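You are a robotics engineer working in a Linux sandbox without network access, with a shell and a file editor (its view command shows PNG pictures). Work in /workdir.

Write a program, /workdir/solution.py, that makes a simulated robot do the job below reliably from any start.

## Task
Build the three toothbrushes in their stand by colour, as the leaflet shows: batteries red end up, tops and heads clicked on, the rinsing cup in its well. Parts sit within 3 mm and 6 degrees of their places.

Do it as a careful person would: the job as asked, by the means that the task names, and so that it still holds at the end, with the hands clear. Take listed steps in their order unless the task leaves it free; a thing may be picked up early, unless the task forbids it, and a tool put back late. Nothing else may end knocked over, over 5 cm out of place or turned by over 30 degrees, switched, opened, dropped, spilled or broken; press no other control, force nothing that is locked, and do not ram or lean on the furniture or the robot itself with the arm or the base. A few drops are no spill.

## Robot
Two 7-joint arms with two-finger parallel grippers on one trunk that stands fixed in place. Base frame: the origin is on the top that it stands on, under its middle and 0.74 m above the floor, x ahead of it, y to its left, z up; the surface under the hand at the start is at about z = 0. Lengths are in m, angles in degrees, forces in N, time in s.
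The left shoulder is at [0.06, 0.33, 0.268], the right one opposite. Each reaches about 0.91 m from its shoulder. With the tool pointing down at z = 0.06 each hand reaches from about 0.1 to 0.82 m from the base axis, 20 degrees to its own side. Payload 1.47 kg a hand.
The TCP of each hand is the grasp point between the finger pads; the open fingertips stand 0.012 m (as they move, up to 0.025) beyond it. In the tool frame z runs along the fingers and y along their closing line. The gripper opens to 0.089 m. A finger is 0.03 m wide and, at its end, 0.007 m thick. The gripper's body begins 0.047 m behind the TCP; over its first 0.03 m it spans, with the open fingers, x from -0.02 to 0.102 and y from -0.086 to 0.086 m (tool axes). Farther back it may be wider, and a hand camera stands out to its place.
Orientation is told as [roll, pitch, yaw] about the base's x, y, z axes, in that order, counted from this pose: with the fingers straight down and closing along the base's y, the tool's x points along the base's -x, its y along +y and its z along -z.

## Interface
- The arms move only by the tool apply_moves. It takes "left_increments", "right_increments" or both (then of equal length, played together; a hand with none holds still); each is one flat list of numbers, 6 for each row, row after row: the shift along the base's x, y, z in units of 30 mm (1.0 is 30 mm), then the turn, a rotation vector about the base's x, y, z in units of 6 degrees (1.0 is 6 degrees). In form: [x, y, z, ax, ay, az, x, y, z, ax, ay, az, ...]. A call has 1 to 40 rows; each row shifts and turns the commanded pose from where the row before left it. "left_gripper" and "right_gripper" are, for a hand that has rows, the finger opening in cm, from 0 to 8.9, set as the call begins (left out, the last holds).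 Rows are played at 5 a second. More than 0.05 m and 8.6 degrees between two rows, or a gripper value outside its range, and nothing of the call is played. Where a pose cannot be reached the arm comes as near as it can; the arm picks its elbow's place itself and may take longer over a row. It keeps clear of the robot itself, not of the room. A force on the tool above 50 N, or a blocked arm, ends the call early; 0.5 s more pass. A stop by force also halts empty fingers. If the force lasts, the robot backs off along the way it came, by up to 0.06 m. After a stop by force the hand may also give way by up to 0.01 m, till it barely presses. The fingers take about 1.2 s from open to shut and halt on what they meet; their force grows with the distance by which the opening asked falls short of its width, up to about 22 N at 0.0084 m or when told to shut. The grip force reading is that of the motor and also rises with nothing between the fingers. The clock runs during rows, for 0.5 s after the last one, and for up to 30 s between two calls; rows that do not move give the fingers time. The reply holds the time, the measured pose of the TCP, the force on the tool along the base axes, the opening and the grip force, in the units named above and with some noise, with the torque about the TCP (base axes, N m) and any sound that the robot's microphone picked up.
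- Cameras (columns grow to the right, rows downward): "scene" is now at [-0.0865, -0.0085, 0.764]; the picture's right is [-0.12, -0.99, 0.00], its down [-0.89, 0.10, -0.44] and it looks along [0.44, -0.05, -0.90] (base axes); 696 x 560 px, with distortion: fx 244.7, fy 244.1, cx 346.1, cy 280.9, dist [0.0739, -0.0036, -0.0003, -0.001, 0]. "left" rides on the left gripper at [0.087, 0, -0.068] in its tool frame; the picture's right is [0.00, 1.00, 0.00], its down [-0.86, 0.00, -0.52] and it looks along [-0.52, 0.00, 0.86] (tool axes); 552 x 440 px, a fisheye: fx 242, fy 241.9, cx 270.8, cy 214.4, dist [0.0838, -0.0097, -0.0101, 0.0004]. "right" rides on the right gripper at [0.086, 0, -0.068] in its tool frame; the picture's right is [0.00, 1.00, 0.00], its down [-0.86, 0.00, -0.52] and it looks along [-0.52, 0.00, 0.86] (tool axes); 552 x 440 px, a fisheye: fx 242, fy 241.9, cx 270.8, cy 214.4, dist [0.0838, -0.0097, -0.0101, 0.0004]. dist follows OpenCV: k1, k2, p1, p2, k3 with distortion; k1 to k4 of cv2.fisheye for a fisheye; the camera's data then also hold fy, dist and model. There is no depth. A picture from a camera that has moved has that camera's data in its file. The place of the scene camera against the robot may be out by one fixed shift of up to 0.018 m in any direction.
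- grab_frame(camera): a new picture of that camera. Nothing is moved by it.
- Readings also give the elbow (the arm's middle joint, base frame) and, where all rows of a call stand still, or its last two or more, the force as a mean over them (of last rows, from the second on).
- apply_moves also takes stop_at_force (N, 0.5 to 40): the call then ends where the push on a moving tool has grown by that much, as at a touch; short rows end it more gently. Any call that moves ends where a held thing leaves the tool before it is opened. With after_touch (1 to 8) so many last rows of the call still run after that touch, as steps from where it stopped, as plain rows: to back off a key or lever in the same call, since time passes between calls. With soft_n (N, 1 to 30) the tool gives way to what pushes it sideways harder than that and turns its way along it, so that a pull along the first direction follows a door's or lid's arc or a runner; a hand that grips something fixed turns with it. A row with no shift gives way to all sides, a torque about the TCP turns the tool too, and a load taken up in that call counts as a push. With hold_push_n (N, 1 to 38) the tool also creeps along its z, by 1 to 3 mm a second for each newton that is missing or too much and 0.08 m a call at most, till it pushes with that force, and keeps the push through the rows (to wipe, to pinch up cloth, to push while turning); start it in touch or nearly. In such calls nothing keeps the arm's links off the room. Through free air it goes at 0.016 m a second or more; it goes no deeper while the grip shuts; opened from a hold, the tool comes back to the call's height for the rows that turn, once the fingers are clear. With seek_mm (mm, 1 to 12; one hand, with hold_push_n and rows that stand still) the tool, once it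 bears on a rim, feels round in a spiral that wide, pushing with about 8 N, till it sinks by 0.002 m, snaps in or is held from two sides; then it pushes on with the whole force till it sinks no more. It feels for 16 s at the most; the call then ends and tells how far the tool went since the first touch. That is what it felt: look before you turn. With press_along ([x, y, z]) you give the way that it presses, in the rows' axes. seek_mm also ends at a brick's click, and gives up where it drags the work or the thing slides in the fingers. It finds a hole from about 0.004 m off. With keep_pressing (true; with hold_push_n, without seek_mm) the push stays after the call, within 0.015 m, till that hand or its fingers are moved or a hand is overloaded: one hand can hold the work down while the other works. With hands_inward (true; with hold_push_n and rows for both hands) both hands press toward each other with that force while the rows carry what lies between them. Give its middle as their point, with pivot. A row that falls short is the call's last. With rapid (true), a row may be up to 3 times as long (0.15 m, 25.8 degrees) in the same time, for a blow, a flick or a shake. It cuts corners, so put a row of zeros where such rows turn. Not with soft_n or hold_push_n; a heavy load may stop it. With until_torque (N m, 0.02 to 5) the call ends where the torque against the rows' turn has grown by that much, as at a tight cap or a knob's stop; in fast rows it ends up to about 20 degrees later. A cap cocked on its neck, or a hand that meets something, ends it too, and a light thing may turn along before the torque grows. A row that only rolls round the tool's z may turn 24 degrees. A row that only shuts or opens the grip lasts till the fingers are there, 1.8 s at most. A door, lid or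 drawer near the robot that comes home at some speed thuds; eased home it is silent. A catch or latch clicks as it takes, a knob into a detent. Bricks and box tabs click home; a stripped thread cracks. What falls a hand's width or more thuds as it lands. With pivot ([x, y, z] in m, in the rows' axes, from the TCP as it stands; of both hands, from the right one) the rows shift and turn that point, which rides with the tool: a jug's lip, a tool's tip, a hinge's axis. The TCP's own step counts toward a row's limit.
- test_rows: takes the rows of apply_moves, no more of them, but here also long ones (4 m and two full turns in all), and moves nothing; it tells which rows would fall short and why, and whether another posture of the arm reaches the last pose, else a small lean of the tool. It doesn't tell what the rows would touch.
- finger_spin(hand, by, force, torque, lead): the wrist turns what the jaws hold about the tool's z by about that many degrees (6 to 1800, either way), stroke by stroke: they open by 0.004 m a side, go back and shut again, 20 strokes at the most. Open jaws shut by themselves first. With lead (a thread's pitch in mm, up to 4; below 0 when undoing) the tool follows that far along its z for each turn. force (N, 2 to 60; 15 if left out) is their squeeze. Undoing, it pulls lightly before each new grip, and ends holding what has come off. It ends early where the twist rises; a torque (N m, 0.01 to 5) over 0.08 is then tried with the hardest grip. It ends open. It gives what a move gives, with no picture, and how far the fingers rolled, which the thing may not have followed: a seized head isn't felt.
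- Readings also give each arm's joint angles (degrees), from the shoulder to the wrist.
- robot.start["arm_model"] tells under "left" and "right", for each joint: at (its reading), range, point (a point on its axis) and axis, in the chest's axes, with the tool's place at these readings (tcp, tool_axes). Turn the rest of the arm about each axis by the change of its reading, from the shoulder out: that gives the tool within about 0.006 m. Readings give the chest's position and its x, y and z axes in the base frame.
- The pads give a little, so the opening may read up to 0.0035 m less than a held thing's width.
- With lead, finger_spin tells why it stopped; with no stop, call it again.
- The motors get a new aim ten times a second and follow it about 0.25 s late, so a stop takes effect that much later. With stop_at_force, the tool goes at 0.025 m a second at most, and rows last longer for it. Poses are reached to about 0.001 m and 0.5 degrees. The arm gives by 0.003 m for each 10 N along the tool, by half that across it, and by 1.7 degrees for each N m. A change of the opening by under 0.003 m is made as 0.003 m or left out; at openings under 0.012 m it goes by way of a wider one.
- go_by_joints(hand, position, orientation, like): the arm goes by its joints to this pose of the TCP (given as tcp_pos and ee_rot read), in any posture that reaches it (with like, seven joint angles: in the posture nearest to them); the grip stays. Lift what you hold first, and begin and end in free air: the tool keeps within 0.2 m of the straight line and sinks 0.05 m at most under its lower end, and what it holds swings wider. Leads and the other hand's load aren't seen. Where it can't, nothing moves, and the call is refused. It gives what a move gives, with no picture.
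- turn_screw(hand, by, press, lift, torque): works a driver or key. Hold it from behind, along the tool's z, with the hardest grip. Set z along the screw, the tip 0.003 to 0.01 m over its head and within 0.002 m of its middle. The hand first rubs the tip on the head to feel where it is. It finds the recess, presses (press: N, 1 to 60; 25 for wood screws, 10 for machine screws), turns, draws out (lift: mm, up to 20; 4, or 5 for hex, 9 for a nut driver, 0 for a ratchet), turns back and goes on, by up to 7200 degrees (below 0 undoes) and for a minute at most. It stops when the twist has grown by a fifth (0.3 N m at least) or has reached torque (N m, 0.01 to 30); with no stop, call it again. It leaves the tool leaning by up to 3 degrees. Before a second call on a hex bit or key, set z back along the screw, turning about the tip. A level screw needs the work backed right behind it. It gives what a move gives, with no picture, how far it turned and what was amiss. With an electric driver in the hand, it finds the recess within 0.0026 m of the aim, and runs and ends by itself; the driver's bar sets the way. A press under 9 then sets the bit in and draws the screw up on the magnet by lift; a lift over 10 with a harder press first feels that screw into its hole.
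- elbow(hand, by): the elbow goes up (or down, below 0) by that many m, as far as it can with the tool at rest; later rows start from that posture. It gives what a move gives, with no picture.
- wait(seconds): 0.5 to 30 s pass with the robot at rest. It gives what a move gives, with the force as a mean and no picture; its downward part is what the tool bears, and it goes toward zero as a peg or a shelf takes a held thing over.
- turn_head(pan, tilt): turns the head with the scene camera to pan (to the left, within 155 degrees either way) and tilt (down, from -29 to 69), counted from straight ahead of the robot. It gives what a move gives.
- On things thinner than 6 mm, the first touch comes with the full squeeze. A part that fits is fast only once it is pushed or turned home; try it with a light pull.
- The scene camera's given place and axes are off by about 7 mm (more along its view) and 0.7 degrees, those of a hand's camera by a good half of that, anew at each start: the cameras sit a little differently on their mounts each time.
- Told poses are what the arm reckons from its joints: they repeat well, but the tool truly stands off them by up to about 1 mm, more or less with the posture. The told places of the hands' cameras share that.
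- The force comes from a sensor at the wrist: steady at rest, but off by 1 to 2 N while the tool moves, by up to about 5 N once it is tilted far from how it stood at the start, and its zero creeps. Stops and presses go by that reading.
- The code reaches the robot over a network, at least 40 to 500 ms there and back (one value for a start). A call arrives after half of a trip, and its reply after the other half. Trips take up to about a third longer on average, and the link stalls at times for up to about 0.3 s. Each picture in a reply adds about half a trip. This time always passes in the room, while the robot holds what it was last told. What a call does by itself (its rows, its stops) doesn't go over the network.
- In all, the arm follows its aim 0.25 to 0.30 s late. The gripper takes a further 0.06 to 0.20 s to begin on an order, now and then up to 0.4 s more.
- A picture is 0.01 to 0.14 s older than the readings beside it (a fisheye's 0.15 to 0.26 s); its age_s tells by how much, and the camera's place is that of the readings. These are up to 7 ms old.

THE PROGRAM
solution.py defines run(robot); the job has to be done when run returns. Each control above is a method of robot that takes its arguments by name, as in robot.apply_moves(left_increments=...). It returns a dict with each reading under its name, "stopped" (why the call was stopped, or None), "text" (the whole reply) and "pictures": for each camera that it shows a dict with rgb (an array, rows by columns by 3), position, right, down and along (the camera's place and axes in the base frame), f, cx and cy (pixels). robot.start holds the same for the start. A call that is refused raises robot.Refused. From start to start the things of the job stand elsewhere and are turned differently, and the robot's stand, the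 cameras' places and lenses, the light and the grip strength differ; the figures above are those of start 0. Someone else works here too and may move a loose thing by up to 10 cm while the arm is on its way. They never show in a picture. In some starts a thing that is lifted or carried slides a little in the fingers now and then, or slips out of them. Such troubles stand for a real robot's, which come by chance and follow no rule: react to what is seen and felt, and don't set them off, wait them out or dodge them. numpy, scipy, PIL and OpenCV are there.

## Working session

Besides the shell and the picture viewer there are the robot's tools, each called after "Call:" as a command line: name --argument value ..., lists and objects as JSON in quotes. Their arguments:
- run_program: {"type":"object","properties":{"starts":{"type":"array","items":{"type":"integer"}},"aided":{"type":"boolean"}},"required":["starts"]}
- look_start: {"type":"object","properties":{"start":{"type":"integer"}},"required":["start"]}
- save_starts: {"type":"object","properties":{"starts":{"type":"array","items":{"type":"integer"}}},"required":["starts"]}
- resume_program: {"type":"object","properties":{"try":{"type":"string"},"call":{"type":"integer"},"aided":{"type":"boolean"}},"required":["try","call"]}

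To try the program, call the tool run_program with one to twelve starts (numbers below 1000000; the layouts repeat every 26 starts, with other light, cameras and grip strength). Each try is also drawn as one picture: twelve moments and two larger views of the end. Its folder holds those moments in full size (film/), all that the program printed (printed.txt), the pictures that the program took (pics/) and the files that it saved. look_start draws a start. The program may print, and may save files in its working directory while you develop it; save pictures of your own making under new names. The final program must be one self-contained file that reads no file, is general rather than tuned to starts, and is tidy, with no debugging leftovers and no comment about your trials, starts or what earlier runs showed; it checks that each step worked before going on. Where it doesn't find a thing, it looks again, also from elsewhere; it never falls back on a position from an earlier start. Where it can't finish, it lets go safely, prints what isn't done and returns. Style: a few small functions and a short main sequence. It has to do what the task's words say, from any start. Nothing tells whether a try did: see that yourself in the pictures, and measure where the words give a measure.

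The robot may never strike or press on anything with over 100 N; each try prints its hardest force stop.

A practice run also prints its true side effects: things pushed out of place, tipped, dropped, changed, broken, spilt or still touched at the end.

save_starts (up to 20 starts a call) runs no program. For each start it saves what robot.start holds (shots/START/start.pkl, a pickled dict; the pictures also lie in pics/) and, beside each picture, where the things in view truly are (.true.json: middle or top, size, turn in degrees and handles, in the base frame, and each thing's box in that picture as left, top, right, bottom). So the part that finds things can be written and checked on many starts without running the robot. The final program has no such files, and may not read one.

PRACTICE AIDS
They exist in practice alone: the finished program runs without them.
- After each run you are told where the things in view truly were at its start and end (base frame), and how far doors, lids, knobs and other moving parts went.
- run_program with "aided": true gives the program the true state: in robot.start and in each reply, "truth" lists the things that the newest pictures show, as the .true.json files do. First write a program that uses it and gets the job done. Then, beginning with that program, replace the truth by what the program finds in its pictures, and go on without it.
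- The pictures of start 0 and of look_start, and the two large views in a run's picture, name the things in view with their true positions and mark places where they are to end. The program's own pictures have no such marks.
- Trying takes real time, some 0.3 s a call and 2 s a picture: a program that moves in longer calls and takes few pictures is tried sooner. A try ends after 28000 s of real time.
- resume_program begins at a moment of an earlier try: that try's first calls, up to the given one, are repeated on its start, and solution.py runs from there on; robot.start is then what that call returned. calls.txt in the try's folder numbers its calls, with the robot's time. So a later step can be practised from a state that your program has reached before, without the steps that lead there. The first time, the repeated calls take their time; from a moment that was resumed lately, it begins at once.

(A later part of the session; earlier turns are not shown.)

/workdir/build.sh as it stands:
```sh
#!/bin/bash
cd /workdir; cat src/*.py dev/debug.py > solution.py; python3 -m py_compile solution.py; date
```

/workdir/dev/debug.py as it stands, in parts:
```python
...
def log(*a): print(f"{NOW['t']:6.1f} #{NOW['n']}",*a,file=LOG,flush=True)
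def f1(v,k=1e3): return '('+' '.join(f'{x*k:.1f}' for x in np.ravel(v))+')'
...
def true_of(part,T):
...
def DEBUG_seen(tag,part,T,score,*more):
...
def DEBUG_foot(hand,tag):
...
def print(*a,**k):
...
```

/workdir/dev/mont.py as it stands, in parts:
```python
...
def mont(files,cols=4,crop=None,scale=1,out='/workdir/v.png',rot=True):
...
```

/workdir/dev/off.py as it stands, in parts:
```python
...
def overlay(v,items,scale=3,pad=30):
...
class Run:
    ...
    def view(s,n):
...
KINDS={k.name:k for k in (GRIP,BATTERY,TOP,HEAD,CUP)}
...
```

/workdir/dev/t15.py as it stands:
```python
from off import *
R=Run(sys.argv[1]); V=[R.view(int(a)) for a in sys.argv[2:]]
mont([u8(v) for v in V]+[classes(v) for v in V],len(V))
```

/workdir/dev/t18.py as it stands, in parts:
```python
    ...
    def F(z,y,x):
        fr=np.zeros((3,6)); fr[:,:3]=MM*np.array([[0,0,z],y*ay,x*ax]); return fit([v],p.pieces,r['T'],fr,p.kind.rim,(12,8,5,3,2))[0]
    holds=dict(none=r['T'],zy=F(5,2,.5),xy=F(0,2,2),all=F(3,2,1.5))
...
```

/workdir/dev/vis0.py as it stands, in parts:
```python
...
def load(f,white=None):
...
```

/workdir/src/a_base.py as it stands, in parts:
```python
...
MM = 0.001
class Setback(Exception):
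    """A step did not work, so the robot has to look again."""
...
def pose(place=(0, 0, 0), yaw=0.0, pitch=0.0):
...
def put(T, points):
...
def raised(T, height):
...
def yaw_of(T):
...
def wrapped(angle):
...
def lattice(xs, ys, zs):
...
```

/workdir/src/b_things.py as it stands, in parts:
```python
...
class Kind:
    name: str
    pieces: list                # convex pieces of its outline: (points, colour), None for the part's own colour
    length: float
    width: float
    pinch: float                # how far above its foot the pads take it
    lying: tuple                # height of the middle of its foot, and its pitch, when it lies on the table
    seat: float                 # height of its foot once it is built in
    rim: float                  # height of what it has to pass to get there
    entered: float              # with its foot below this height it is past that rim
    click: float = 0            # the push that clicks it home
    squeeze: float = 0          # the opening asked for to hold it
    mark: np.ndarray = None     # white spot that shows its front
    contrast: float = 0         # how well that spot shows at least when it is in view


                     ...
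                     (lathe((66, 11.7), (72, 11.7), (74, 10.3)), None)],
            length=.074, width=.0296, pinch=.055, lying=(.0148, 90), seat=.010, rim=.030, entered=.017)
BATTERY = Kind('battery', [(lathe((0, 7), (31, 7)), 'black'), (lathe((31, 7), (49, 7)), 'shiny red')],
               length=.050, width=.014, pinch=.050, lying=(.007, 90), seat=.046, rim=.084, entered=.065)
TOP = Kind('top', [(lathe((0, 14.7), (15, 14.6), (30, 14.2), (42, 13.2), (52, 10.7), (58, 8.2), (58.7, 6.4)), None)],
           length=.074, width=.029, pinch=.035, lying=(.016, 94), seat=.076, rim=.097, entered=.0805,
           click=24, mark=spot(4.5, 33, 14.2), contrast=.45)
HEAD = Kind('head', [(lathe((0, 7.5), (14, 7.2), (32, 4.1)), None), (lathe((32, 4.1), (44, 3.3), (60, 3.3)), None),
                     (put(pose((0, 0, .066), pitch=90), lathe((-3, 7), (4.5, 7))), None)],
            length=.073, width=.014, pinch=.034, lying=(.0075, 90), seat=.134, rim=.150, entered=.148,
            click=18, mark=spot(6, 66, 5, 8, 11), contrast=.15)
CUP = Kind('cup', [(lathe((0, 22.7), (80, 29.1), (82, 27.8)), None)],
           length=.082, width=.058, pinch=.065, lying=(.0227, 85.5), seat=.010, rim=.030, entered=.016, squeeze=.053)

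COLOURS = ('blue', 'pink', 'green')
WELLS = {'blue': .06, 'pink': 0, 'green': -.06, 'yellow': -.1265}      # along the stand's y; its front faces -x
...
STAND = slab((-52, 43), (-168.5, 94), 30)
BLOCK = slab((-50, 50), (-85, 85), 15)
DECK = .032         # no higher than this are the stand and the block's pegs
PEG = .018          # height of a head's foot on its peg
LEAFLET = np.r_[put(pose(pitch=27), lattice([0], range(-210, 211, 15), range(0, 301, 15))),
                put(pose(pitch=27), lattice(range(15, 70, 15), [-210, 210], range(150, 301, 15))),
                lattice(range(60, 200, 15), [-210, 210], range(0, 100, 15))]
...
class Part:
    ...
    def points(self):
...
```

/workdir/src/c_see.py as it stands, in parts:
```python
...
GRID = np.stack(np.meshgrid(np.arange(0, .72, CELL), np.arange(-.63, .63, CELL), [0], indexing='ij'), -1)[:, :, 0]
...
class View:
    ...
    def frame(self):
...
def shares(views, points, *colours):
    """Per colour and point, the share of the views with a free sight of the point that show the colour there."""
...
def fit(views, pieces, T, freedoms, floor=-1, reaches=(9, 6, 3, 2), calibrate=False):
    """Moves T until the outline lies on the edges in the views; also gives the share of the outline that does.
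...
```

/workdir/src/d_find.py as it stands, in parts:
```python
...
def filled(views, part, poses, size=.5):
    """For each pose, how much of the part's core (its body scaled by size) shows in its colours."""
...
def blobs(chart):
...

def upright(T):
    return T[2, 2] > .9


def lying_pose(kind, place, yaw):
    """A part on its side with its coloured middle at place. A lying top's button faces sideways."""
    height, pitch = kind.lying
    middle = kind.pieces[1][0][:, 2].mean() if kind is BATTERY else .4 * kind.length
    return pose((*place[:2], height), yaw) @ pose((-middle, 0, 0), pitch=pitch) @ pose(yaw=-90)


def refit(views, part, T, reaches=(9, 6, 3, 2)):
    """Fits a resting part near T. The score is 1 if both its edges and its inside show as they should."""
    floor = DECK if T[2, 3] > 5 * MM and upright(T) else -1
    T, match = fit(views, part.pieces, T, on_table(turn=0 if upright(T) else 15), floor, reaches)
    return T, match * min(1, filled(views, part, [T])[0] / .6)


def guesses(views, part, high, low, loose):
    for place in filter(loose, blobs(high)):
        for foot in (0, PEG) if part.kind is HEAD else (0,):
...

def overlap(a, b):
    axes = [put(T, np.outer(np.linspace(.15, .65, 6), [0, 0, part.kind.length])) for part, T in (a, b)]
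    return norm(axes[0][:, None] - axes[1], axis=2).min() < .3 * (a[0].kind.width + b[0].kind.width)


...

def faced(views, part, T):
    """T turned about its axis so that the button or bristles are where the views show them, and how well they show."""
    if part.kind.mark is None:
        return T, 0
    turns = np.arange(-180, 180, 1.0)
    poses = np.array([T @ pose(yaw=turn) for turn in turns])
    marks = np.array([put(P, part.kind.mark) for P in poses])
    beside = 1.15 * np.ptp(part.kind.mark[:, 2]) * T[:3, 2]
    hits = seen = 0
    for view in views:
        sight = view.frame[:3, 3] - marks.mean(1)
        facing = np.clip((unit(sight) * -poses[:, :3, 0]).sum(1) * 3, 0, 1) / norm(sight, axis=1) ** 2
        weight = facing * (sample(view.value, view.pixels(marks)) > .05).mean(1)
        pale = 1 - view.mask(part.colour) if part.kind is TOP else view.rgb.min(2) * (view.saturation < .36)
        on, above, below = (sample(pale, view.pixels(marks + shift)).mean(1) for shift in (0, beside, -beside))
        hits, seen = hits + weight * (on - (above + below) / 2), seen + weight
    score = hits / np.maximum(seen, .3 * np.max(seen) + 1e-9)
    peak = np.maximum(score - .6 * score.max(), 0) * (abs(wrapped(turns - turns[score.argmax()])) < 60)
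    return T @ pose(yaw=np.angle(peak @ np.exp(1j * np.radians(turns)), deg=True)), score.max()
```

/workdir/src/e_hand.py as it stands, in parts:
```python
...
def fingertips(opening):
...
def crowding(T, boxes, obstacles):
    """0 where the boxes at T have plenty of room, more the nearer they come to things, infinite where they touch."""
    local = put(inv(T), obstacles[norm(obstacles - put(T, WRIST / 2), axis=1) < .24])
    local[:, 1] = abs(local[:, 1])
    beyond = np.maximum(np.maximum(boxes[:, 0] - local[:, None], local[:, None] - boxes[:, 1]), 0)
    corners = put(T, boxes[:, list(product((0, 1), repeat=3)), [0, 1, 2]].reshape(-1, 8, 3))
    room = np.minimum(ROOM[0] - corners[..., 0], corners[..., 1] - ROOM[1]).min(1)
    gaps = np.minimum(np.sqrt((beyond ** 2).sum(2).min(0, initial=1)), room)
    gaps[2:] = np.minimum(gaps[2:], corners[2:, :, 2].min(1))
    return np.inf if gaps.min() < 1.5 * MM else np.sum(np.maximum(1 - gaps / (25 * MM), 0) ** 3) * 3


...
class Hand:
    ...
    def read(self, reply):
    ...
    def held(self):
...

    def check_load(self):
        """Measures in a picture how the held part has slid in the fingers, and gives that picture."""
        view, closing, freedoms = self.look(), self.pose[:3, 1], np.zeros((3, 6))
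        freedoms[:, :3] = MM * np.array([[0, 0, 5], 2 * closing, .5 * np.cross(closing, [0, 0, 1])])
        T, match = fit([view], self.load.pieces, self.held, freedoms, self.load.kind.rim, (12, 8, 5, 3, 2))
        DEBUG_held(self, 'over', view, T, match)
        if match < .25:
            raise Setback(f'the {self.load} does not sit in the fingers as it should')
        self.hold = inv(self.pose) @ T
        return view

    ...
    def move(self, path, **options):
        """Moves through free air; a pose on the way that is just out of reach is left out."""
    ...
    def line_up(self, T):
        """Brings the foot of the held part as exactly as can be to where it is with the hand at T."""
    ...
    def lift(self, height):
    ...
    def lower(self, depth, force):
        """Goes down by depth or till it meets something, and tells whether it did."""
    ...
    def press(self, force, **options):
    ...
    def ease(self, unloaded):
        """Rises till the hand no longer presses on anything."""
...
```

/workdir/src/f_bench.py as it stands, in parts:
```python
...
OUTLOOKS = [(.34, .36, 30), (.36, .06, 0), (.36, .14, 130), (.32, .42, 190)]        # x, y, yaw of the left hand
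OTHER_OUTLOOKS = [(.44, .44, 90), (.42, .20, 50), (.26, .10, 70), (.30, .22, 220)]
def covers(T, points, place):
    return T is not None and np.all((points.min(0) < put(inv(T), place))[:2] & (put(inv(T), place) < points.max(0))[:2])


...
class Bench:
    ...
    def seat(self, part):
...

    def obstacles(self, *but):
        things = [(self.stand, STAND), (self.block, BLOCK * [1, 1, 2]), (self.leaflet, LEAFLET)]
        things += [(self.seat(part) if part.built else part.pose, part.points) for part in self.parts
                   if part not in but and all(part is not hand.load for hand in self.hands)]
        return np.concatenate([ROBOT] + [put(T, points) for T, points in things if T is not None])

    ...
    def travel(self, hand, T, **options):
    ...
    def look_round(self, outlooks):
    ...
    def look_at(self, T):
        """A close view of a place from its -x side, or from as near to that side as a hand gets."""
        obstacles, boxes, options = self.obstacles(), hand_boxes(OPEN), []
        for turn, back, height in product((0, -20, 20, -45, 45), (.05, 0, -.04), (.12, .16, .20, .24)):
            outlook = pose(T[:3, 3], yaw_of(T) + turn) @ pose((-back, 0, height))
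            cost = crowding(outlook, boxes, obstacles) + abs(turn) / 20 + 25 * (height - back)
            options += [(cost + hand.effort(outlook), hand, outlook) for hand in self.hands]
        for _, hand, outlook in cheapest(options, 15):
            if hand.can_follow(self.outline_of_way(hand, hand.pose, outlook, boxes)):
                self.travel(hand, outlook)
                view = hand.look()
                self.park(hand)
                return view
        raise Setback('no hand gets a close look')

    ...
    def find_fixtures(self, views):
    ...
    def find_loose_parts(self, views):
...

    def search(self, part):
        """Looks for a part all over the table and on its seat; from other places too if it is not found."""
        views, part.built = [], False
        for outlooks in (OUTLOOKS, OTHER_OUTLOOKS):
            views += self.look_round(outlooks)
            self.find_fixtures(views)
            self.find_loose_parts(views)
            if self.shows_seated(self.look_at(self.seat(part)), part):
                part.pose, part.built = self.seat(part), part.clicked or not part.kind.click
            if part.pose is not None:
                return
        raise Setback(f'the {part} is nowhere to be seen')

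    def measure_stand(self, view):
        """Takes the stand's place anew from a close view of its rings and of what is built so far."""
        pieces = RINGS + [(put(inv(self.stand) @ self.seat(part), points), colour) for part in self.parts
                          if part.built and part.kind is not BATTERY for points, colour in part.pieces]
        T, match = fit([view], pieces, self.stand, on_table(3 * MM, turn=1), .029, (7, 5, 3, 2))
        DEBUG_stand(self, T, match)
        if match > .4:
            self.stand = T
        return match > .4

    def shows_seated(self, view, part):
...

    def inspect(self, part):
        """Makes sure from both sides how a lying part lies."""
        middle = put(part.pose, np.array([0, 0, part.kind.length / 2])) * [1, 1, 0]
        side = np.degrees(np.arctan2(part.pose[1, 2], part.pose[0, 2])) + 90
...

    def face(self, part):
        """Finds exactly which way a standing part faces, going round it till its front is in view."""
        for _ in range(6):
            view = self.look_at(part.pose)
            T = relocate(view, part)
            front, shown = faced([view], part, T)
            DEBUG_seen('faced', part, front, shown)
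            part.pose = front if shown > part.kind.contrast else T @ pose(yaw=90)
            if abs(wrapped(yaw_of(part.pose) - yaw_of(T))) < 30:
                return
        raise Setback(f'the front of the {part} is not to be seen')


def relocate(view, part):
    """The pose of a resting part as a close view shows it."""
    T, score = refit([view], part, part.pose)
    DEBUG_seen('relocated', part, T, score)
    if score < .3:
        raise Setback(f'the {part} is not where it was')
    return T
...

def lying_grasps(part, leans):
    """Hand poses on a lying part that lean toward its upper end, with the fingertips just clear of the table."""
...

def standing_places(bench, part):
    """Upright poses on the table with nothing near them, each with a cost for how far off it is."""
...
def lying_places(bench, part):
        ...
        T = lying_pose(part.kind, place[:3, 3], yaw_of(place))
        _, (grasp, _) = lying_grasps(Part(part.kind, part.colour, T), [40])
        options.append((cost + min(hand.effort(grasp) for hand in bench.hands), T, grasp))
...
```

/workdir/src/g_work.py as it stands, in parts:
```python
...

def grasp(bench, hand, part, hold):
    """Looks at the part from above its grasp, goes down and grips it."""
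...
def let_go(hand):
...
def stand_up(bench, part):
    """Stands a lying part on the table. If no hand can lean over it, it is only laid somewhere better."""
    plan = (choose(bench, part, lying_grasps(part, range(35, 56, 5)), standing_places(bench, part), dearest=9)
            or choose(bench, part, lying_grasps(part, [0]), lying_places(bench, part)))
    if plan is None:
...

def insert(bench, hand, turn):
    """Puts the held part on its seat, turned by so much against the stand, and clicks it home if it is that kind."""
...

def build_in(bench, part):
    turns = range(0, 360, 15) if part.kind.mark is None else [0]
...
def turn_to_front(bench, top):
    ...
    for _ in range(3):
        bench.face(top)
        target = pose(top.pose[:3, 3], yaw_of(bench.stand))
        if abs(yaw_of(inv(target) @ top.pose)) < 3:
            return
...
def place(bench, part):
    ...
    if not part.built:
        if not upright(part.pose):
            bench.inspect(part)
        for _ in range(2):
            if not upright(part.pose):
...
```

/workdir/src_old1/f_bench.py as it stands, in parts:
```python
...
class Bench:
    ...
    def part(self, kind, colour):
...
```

View /workdir/v.png

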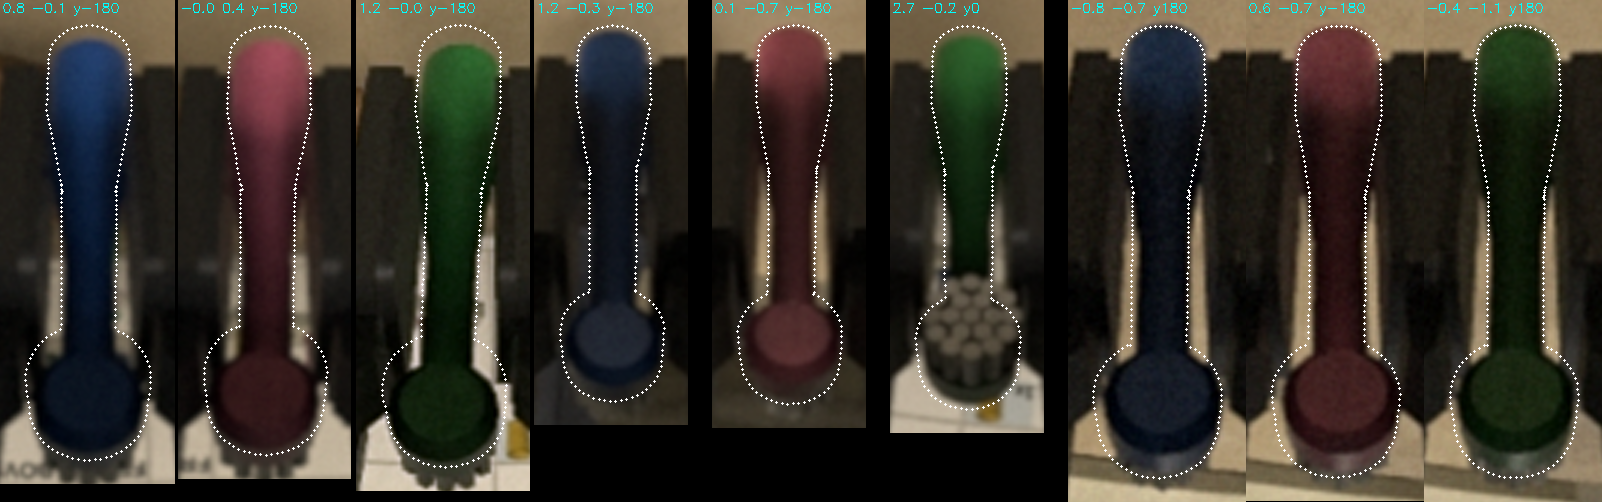

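```bash
cd /workdir && sed -i 's/lathe((-3, 7), (4.5, 7)))/lathe((-3, 6.9), (1, 6.9), (4.5, 5.8)))/' src/b_things.py && python3 dev/t18.py 016_start3 014_start1 014_start7 | grep head; sed 's/return fit(\[v\],p.pieces,r/return fit([v],p.pieces[:1],r/' dev/t18.py > dev/t18b.py;  python3 dev/t18b.py 016_start3 014_start1 014_start7 016_start2 016_start4 014_start2 014_start3| grep -v cal
```

```text
head cal 9 none [2.6 0.7] m-1.6  zy [1.7 0.9] m0.2  xy [1.  0.9] m-0.0  all [2.3 0.9] m2.0  mix [1.4 0.9] m0.2
head asm 9 none [2.3 0.5] m-1.3  zy [1.8 0.6] m0.6  xy [1.3 0.6] m0.3  all [2.7 0.6] m2.4  mix [1.5 0.6] m0.5
head loc 9 none [2.2 0.6] m-1.1  zy [1.8 0.5] m0.7  xy [1.2 0.5] m0.5  all [2.8 0.5] m2.5  mix [1.5 0.5] m0.6
grip asm 21 none [1.4 1.4] m-0.2  zy [1.6 0.7] m-0.9  xy [2.6 0.8] m0.2  all [3.7 0.8] m-2.8  mix [1.6 0.7] m-1.0
battery asm 21 none [1.3 0.9] m-0.6  zy [1.2 3.2] m-0.3  xy [3.7 1.1] m-0.4  all [2.1 2.4] m0.5  mix [1.1 3.2] m-0.3
battery loc 21 none [1.2 1.1] m-0.5  zy [1.2 3.4] m-0.2  xy [3.9 1.2] m-0.3  all [2.3 2.6] m0.6  mix [1.1 3.4] m-0.2
top asm 21 none [1.5 1.1] m-0.1  zy [0.9 0.5] m-0.3  xy [1.3 0.6] m-0.8  all [0.7 0.5] m-0.4  mix [0.9 0.5] m-0.4
top loc 21 none [1.8 1.2] m0.2  zy [1.1 0.5] m0.0  xy [1.  0.5] m-0.5  all [0.8 0.5] m-0.1  mix [0.8 0.5] m-0.1
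head asm 9 none [2.3 0.5] m-1.3  zy [2.7 0.6] m-1.6  xy [1.2 0.7] m0.4  all [3.9 0.6] m-2.1  mix [2.6 0.7] m-1.3
head loc 9 none [2.2 0.6] m-1.1  zy [2.5 0.6] m-1.5  xy [1.2 0.6] m0.6  all [3.7 0.6] m-2.0  mix [2.5 0.6] m-1.1
```

```bash
cd /workdir && python3 dev/t15.py 016_start3 618 625
```

```text
(no output)
```

View /workdir/v.png

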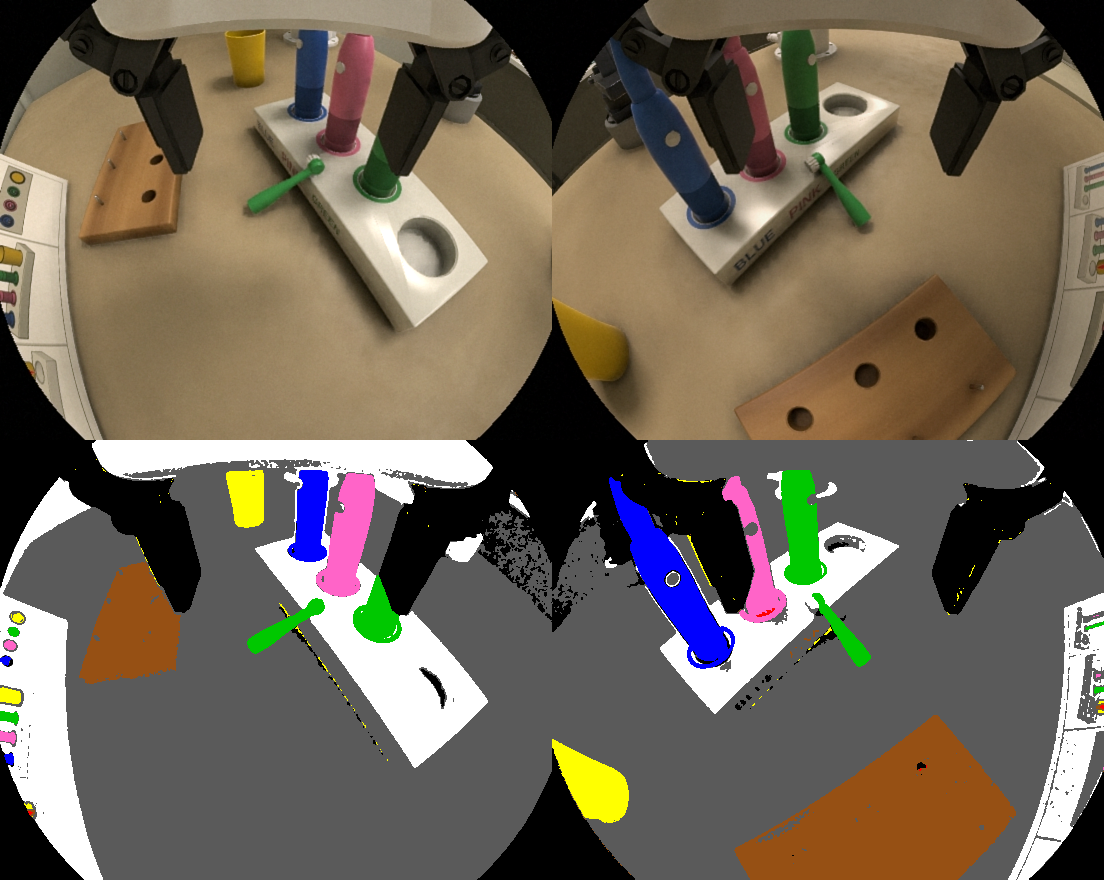

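```bash
cd /workdir && python3 - <<'E'
def sub(p,a,b):
    s=open(p).read(); assert s.count(a)==1,(p,a,s.count(a)); open(p,'w').write(s.replace(a,b))
p='src/d_find.py'
s=open(p).read(); i=s.index('def upright('); j=s.index('def refit(')
s=s[:i]+'''def upright(T):
    return T[2, 2] > .99


def slope_of(T):
    """The heading of a part's axis and its angle from the vertical."""
    return np.degrees([np.arctan2(T[1, 2], T[0, 2]), np.arccos(np.clip(T[2, 2], -1, 1))])


def sloped_pose(kind, middle, yaw, pitch):
    """A part by the place of its coloured middle and the slope of its axis. A top's button then faces sideways."""
    return pose(middle, yaw, pitch) @ pose((0, 0, -kind.middle), -90)


def lying_pose(kind, place, yaw):
    height, pitch = kind.lying
    return sloped_pose(kind, (*place[:2], height + kind.middle * np.cos(np.radians(pitch))), yaw, pitch)


'''+s[j:]
sub_s='''def overlap(a, b):'''
s=s.replace('''def faced(views, part, T):''','''def find_fallen(views, part, free):
    """The best pose and its score for a part at any height and slope, where free() accepts the points of its axis."""
    kind, chance, best = part.kind, np.random.default_rng(0), (None, 0)
    axis = np.outer(np.linspace(.1, .8, 5), [0, 0, kind.length])
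    layers = [GRID + [0, 0, z * MM] for z in (9, 25, 42)]
    for place in blobs(np.max([shares(views, layer, part.tint)[0] * free(layer) for layer in layers], axis=0)):
        cells = lattice(range(-39, 40, 3), range(-39, 40, 3), range(6, 73, 3)) + place
        cells = cells[(shares(views, cells, part.tint)[0] > .75) & free(cells)]
        if len(cells) < 25:
            continue
        tries = np.c_[chance.choice(cells, 900), chance.uniform(0, 360, 900), np.degrees(np.arccos(chance.uniform(-.7, 1, 900)))]
        for spread in (3, 2, 1, 0):
            poses = np.array([sloped_pose(kind, middle, yaw, pitch) for *middle, yaw, pitch in tries])
            score = filled(views, part, poses, size=1) * free(np.array([put(T, axis) for T in poses])).mean(1)
            leaders = tries[np.argsort(-score)[:15]]
            tries = np.repeat(leaders, 20, axis=0) + chance.normal(0, spread, (300, 5)) * [MM, MM, MM, 3, 3]
        *middle, yaw, pitch = leaders[0]
        for T in (sloped_pose(kind, middle, yaw, pitch), sloped_pose(kind, middle, yaw + 180, 180 - pitch)):
            freedoms = np.r_[np.eye(3, 6) * 10 * MM, np.c_[np.zeros((2, 3)), T[:3, :2].T] * .25]
            T, match = fit(views, part.pieces, T, freedoms, reaches=(9, 6, 4, 3, 2))
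            T = sloped_pose(kind, put(T, np.array([0, 0, kind.middle])), *slope_of(T) * [1, not upright(T)])
            score = match * min(1, filled(views, part, [T])[0] / .6) * free(put(T, axis)).all()
            best = max(best, (T, score), key=lambda entry: entry[1])
    return best


def faced(views, part, T):''')
open(p,'w').write(s)
p='src/b_things.py'
sub(p,"    lying: tuple ","    middle: float               # how far above its foot the middle of its coloured body is\n    lying: tuple ")
sub(p,"pinch=.055,","pinch=.055, middle=.036,")
sub(p,"pinch=.050,","pinch=.050, middle=.040,")
sub(p,"pinch=.035,","pinch=.035, middle=.029,")
sub(p,"pinch=.034,","pinch=.034, middle=.029,")
sub(p,"pinch=.065,","pinch=.065, middle=.041,")
E
cat > dev/t20.py <<'E'
from off import *
R=Run(sys.argv[1]); p=Part(KINDS[sys.argv[2]],sys.argv[3]); V=[R.view(int(a)) for a in sys.argv[4:]]
def free(P):
    L=put(inv(R.stand),P); ok=P[...,0]<.58
    for c in COLOURS: ok&=norm(L[...,:2]-[0,WELLS[c]],axis=-1)>.02
    return ok
t=time.time(); T,sc=find_fallen(V,p,free); print(time.time()-t,sc,put(T,np.array([0,0,p.kind.length/2]))*1e3,slope_of(T))
mont([overlay(v,[(p.pieces,T)]) for v in V],4,rot=False)
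E
python3 dev/t20.py 016_start3 head green 579 582 585 588 594 597 600 603;python3 dev/t20.py 016_start2 top pink 400 407; python3 dev/t20.py 016_start3 head green 618 625
```

```text
2.278247356414795 0.8768115942028986 [341.74  57.42  22.89] [170.22  61.19]
0.428272008895874 0.845 [372.13 500.37  13.77] [-75.24  94.7 ]
1.3625593185424805 0.6136363636363636 [362.64   4.13 130.72] [-45.1   44.91]
```

View /workdir/v.png

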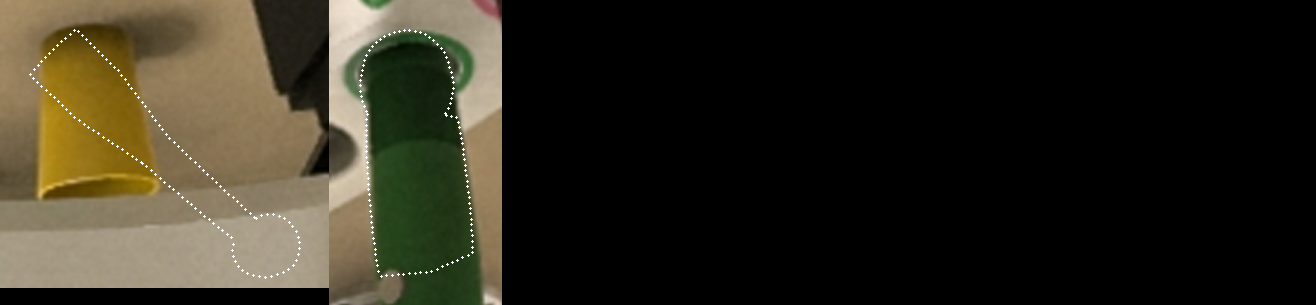

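```bash
cd /workdir && python3 - <<'E'
def sub(p,a,b):
    s=open(p).read(); assert s.count(a)==1,(p,a,s.count(a)); open(p,'w').write(s.replace(a,b))
def cut(p,a,b,new):
    s=open(p).read(); i=s.index(a); j=s.index(b,i); open(p,'w').write(s[:i]+new+s[j:])
p='src/d_find.py'
cut(p,"        *middle, yaw, pitch = leaders[0]","    return best\n",'''        *middle, yaw, pitch = leaders[0]
        for start in (sloped_pose(kind, middle, yaw, pitch), sloped_pose(kind, middle, yaw + 180, 180 - pitch)):
            freedoms = np.r_[np.eye(3, 6) * 10 * MM, np.c_[np.zeros((2, 3)), start[:3, :2].T] * .25]
            T, match = fit(views, part.pieces, start, freedoms, reaches=(9, 6, 4, 3, 2))
            T = sloped_pose(kind, put(T, np.array([0, 0, kind.middle])), *slope_of(T) * [1, not upright(T)])
            score = match * min(1, filled(views, part, [T])[0] / .6)
            if score > best[1] and free(put(T, axis)).all() and norm(T[:3, 3] - start[:3, 3]) < .025:
                best = T, score
''')
p='src/e_hand.py'
sub(p,"    def check_load(self):","    def check_load(self, slide=5 * MM, shift=.5 * MM):")
sub(p,"freedoms[:, :3] = MM * np.array([[0, 0, 5], 2 * closing, .5 * np.cross(closing, [0, 0, 1])])","freedoms[:, :3] = [0, 0, slide], 2 * MM * closing, shift * np.cross(closing, [0, 0, 1])")
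sub(p,"""    gaps[2:] = np.minimum(gaps[2:], corners[2:, :, 2].min(1))
    return np.inf if gaps.min() < 1.5 * MM else""","""    gaps[2:] = np.minimum(gaps[2:], corners[2:, :, 2].min(1))
    return np.inf if min(gaps.min(), corners[..., 2].min()) < 1.5 * MM else""")
p='src/b_things.py'
sub(p,"DECK = .032 ","PEGS = lattice([-26, 26], [-50, 0, 50], [32])\nDECK = .032 ")
sub(p,"rim=.150, entered=.148,","rim=.1495, entered=.147,")
p='src/f_bench.py'
sub(p,"""    return T is not None and np.all((points.min(0) < put(inv(T), place))[:2] & (put(inv(T), place) < points.max(0))[:2])""",
"""    \"\"\"Whether places lie over or under a thing at T, if that is known.\"\"\"
    local = put(inv(T), place) if T is not None else place + np.inf
    return np.all(((points.min(0) < local) & (local < points.max(0)))[..., :2], axis=-1)""")
sub(p,"""        things = [(self.stand, STAND), (self.block, BLOCK * [1, 1, 2]), (self.leaflet, LEAFLET)]
        things += [(self.seat(part) if part.built else part.pose, part.points) for part in self.parts
                   if part not in but and all(part is not hand.load for hand in self.hands)]
""","""        things = [(self.stand, STAND), (self.block, BLOCK), (self.block, PEGS), (self.leaflet, LEAFLET)]
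        things += [(T, part.points) for part, T in self.resting(*but)]
""")
sub(p,"""    def obstacles(self, *but):""","""    def resting(self, *but):
        \"\"\"The parts that are not held and whose poses are known, with these poses.\"\"\"
        return [(part, self.seat(part) if part.built else part.pose) for part in self.parts
                if part.pose is not None and part not in but and all(part is not hand.load for hand in self.hands)]

    def obstacles(self, *but):""")
sub(p,"product((0, -20, 20, -45, 45), (.05, 0, -.04), (.12, .16, .20, .24))","product((0, -15, 15, -30, 30, -50, 50), (.05, 0, -.04), (.12, .16, .20, .24))")
sub(p,"abs(turn) / 20 + 25","(turn / 15) ** 2 + 25")
cut(p,"    def search(self, part):","    def measure_stand",'''    def find_fallen(self, views, part):
        """Takes a pose at any height and slope for the part if that fits the views clearly better than its present one."""
        def free(points):
            clear = ~covers(self.leaflet, LEAFLET, points)
            for other, T in self.resting(part):
                local = put(inv(T), points) - [0, 0, other.kind.middle]
                clear &= (norm(local[..., :2], axis=-1) > other.kind.width / 2) | (abs(local[..., 2]) > .6 * other.kind.length)
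            return clear

        T, score = find_fallen(views, part, free)
        if score > max(.35, 0 if part.pose is None else 1.15 * refit(views, part, part.pose, (2,))[1]):
            part.pose = T
        DEBUG_fallen(part, T, score)

    def search(self, part):
        """Looks for a part on its seat and all over the table; from other places too if it is not found."""
        views, part.built = [], False
        for outlooks in (OUTLOOKS, OTHER_OUTLOOKS):
            views += self.look_round(outlooks)
            self.find_fixtures(views)
            self.find_loose_parts(views)
            self.find_fallen(views, part)
            if self.shows_seated(self.look_at(self.seat(part)), part):
                part.pose, part.built = self.seat(part), part.clicked or not part.kind.click
            elif part.pose is not None and not upright(part.pose):
                middle = put(part.pose, np.array([0, 0, part.kind.middle])) * [1, 1, 0]
                views += [self.look_at(pose(middle, slope_of(part.pose)[0] + side)) for side in (-90, 90)]
                self.find_fallen(views, part)
            if part.pose is not None:
                return
        raise Setback(f'the {part} is nowhere to be seen')

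''')
cut(p,"    def inspect(self, part):","def relocate",'''    def face(self, part):
        """Finds which way a standing part faces, going round it till its front shows. Gives the likely error in degrees."""
        for _ in range(6):
            view = self.look_at(part.pose)
            T = relocate(view, part)
            front, shown = faced([view], part, T)
            DEBUG_seen('faced', part, front, shown)
            part.pose = front if shown > part.kind.contrast else T @ pose(yaw=90)
            if abs(wrapped(yaw_of(part.pose) - yaw_of(T))) < 30:
                x, y, _ = put(inv(front), view.frame[:3, 3])
                return 1 + (np.degrees(np.arctan2(y, -x)) / 17) ** 2
        raise Setback(f'the front of the {part} is not to be seen')


''')
sub(p,"    if score < .3:\n        raise Setback(f'the {part} is not where it was')","    if score < (.3 if upright(T) else .4):\n        raise Setback(f'the {part} is not where it was')")
cut(p,"def lying_grasps(","def standing_places",'''def lying_grasps(part, leans, reaches):
    """Hand poses on a lying part, so far from its foot and leaning so much toward its upper end, each with a cost.

    The fingertips stay just clear of the table, or of where the table would be if the part lay flat on it.
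    """
    kind = part.kind
    table = part.pose @ inv(pose((0, 0, kind.lying[0]), pitch=kind.lying[1]) @ pose(yaw=-90))
    for lean, reach, (yaw, sign) in product(leans, reaches, ((0, 1), (180, -1))):
        height = max(2.5 * MM, kind.width / 2 - 13 * MM) + 15 * MM * np.sin(np.radians(abs(lean)))
        yield table @ pose((reach, 0, height), yaw, sign * lean) @ pose((0, 0, fingertips(kind.width))), 100 * abs(reach - reaches[0])


def righting_grasps(part, leans=range(35, 56, 5)):
    return lying_grasps(part, leans, [max(18 * MM, .75 * part.kind.width - 4 * MM)])


def shifting_grasps(part):
    return lying_grasps(part, range(-40, 41, 20), np.multiply([.35, .2, .5], part.kind.length))


''')
sub(p,"_, (grasp, _) = lying_grasps(Part(part.kind, part.colour, T), [40])","_, (grasp, _) = righting_grasps(Part(part.kind, part.colour, T), [40])")
p='src/g_work.py'
sub(p,"lying_grasps(part, range(35, 56, 5))","righting_grasps(part)")
sub(p,"lying_grasps(part, [0])","shifting_grasps(part)")
cut(p,"def insert(","def build_in",'''def lower_into(hand, above):
    """Lowers the held part from the hand's pose above its seat; if it lands on the rim, the hand feels round for the hole."""
    kind = hand.load.kind
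    hand.line_up(above)
    touched = hand.lower(hand.held[2, 3] - kind.seat + 8 * MM, force=4)
    DEBUG_foot(hand, 'lowered')
    if hand.held[2, 3] > kind.entered:
        hand.press(6, seek_mm=5)
        DEBUG_foot(hand, 'sought')
    if hand.held[2, 3] > kind.entered:
        hand.check_load()
    return touched and hand.held[2, 3] < kind.entered + 1.5 * MM


def feel_shaft(hand, above):
    """Sets the held head lightly on the shaft's tip, beside its hole. That tells how high it sits in the fingers."""
    hand.line_up(above @ pose((0, 4.5 * MM, 0)))
    if not hand.lower(.018, force=3):
        raise Setback(f'the {hand.load} does not meet its shaft')
    DEBUG_foot(hand, 'felt')
    hand.hold = inv(hand.pose) @ raised(hand.held, HEAD.rim - hand.held[2, 3])
    hand.lift(.02)


def lower_onto_shaft(hand, above):
    """Lowers the held head at its best guess and then at places around that, till it sinks onto the shaft."""
    for ahead, aside in TAPS:
        hand.line_up(above @ pose((ahead * MM, aside * MM, 0)))
        touched = hand.lower(.016, force=3)
        DEBUG_foot(hand, 'lowered')
        if hand.held[2, 3] < HEAD.entered:
            return touched
        hand.lift(5 * MM)
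    return False


def insert(bench, hand, turn):
    """Puts the held part on its seat, turned by so much against the stand, and clicks it home if it is that kind."""
    part, kind = hand.load, hand.load.kind

    def over_rim(height):
        return raised(bench.seat(part) @ pose(yaw=turn) @ inv(hand.hold), kind.rim - kind.seat + height)

    bench.travel(hand, over_rim(.04))
    if not bench.measure_stand(hand.check_load()):
        raise Setback('the stand is not where it was')
    hand.move([over_rim(.04)], still=2)
    unloaded = hand.support
    if kind is HEAD:
        feel_shaft(hand, over_rim(.01))
        bench.measure_stand(hand.check_load(slide=0, shift=2 * MM))
    if not (lower_onto_shaft(hand, over_rim(5 * MM)) if kind is HEAD else lower_into(hand, over_rim(.01))):
        raise Setback(f'the {part} does not go in')
    for factor in (1, 1.25, 1.5):
        if kind.click and not part.clicked:
            hand.press(factor * kind.click)
            DEBUG_foot(hand, 'pressed')
    hand.ease(unloaded)
    if kind.click and not part.clicked:
        raise Setback(f'the {part} does not click')
    part.pose = bench.seat(part)
    let_go(hand)


''')
sub(p,"def grasp(bench","TAPS = [(0, 0), (1.5, 0), (-1.5, 0), (3, 0), (-3, 0), *product((.8, -.8, 2.4, -2.4), (1.6, -1.6))]     # mm, in the hand's axes\n\n\ndef grasp(bench")
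sub(p,"        bench.face(top)\n","        doubt = bench.face(top)\n")
sub(p,"@ top.pose)) < 3:","@ top.pose)) < 2 + doubt:")
sub(p,"""        if not upright(part.pose):
            bench.inspect(part)
""","")
open('dev/debug.py','a').write('''def DEBUG_fallen(part,T,score):
    if T is not None: log(f'  fallen {part} {score:.2f} taken {part.pose is T}',f1(T[:3,3]),f1(slope_of(T),1),true_of(part,T)[0])
    if part.pose is not None and part.pose is not T: log(f'  found {part}',f1(part.pose[:3,3]),f1(slope_of(part.pose),1),true_of(part,part.pose)[0])
''')
E
./build.sh; grep -n '^5[67][0-9] ' runs/016_start3/calls.txt | head -12
```

```text
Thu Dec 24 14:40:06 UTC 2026
560:560 1006.2 s apply_moves
561:561 1011.7 s apply_moves
562:562 1012.8 s wait
563:563 1013.0 s grab_frame
564:564 1014.0 s apply_moves
565:565 1015.0 s apply_moves
566:566 1016.6 s apply_moves
567:567 1033.9 s apply_moves
568:568 1035.0 s wait
569:569 1035.2 s grab_frame
570:570 1037.1 s apply_moves
571:571 1038.5 s apply_moves
```

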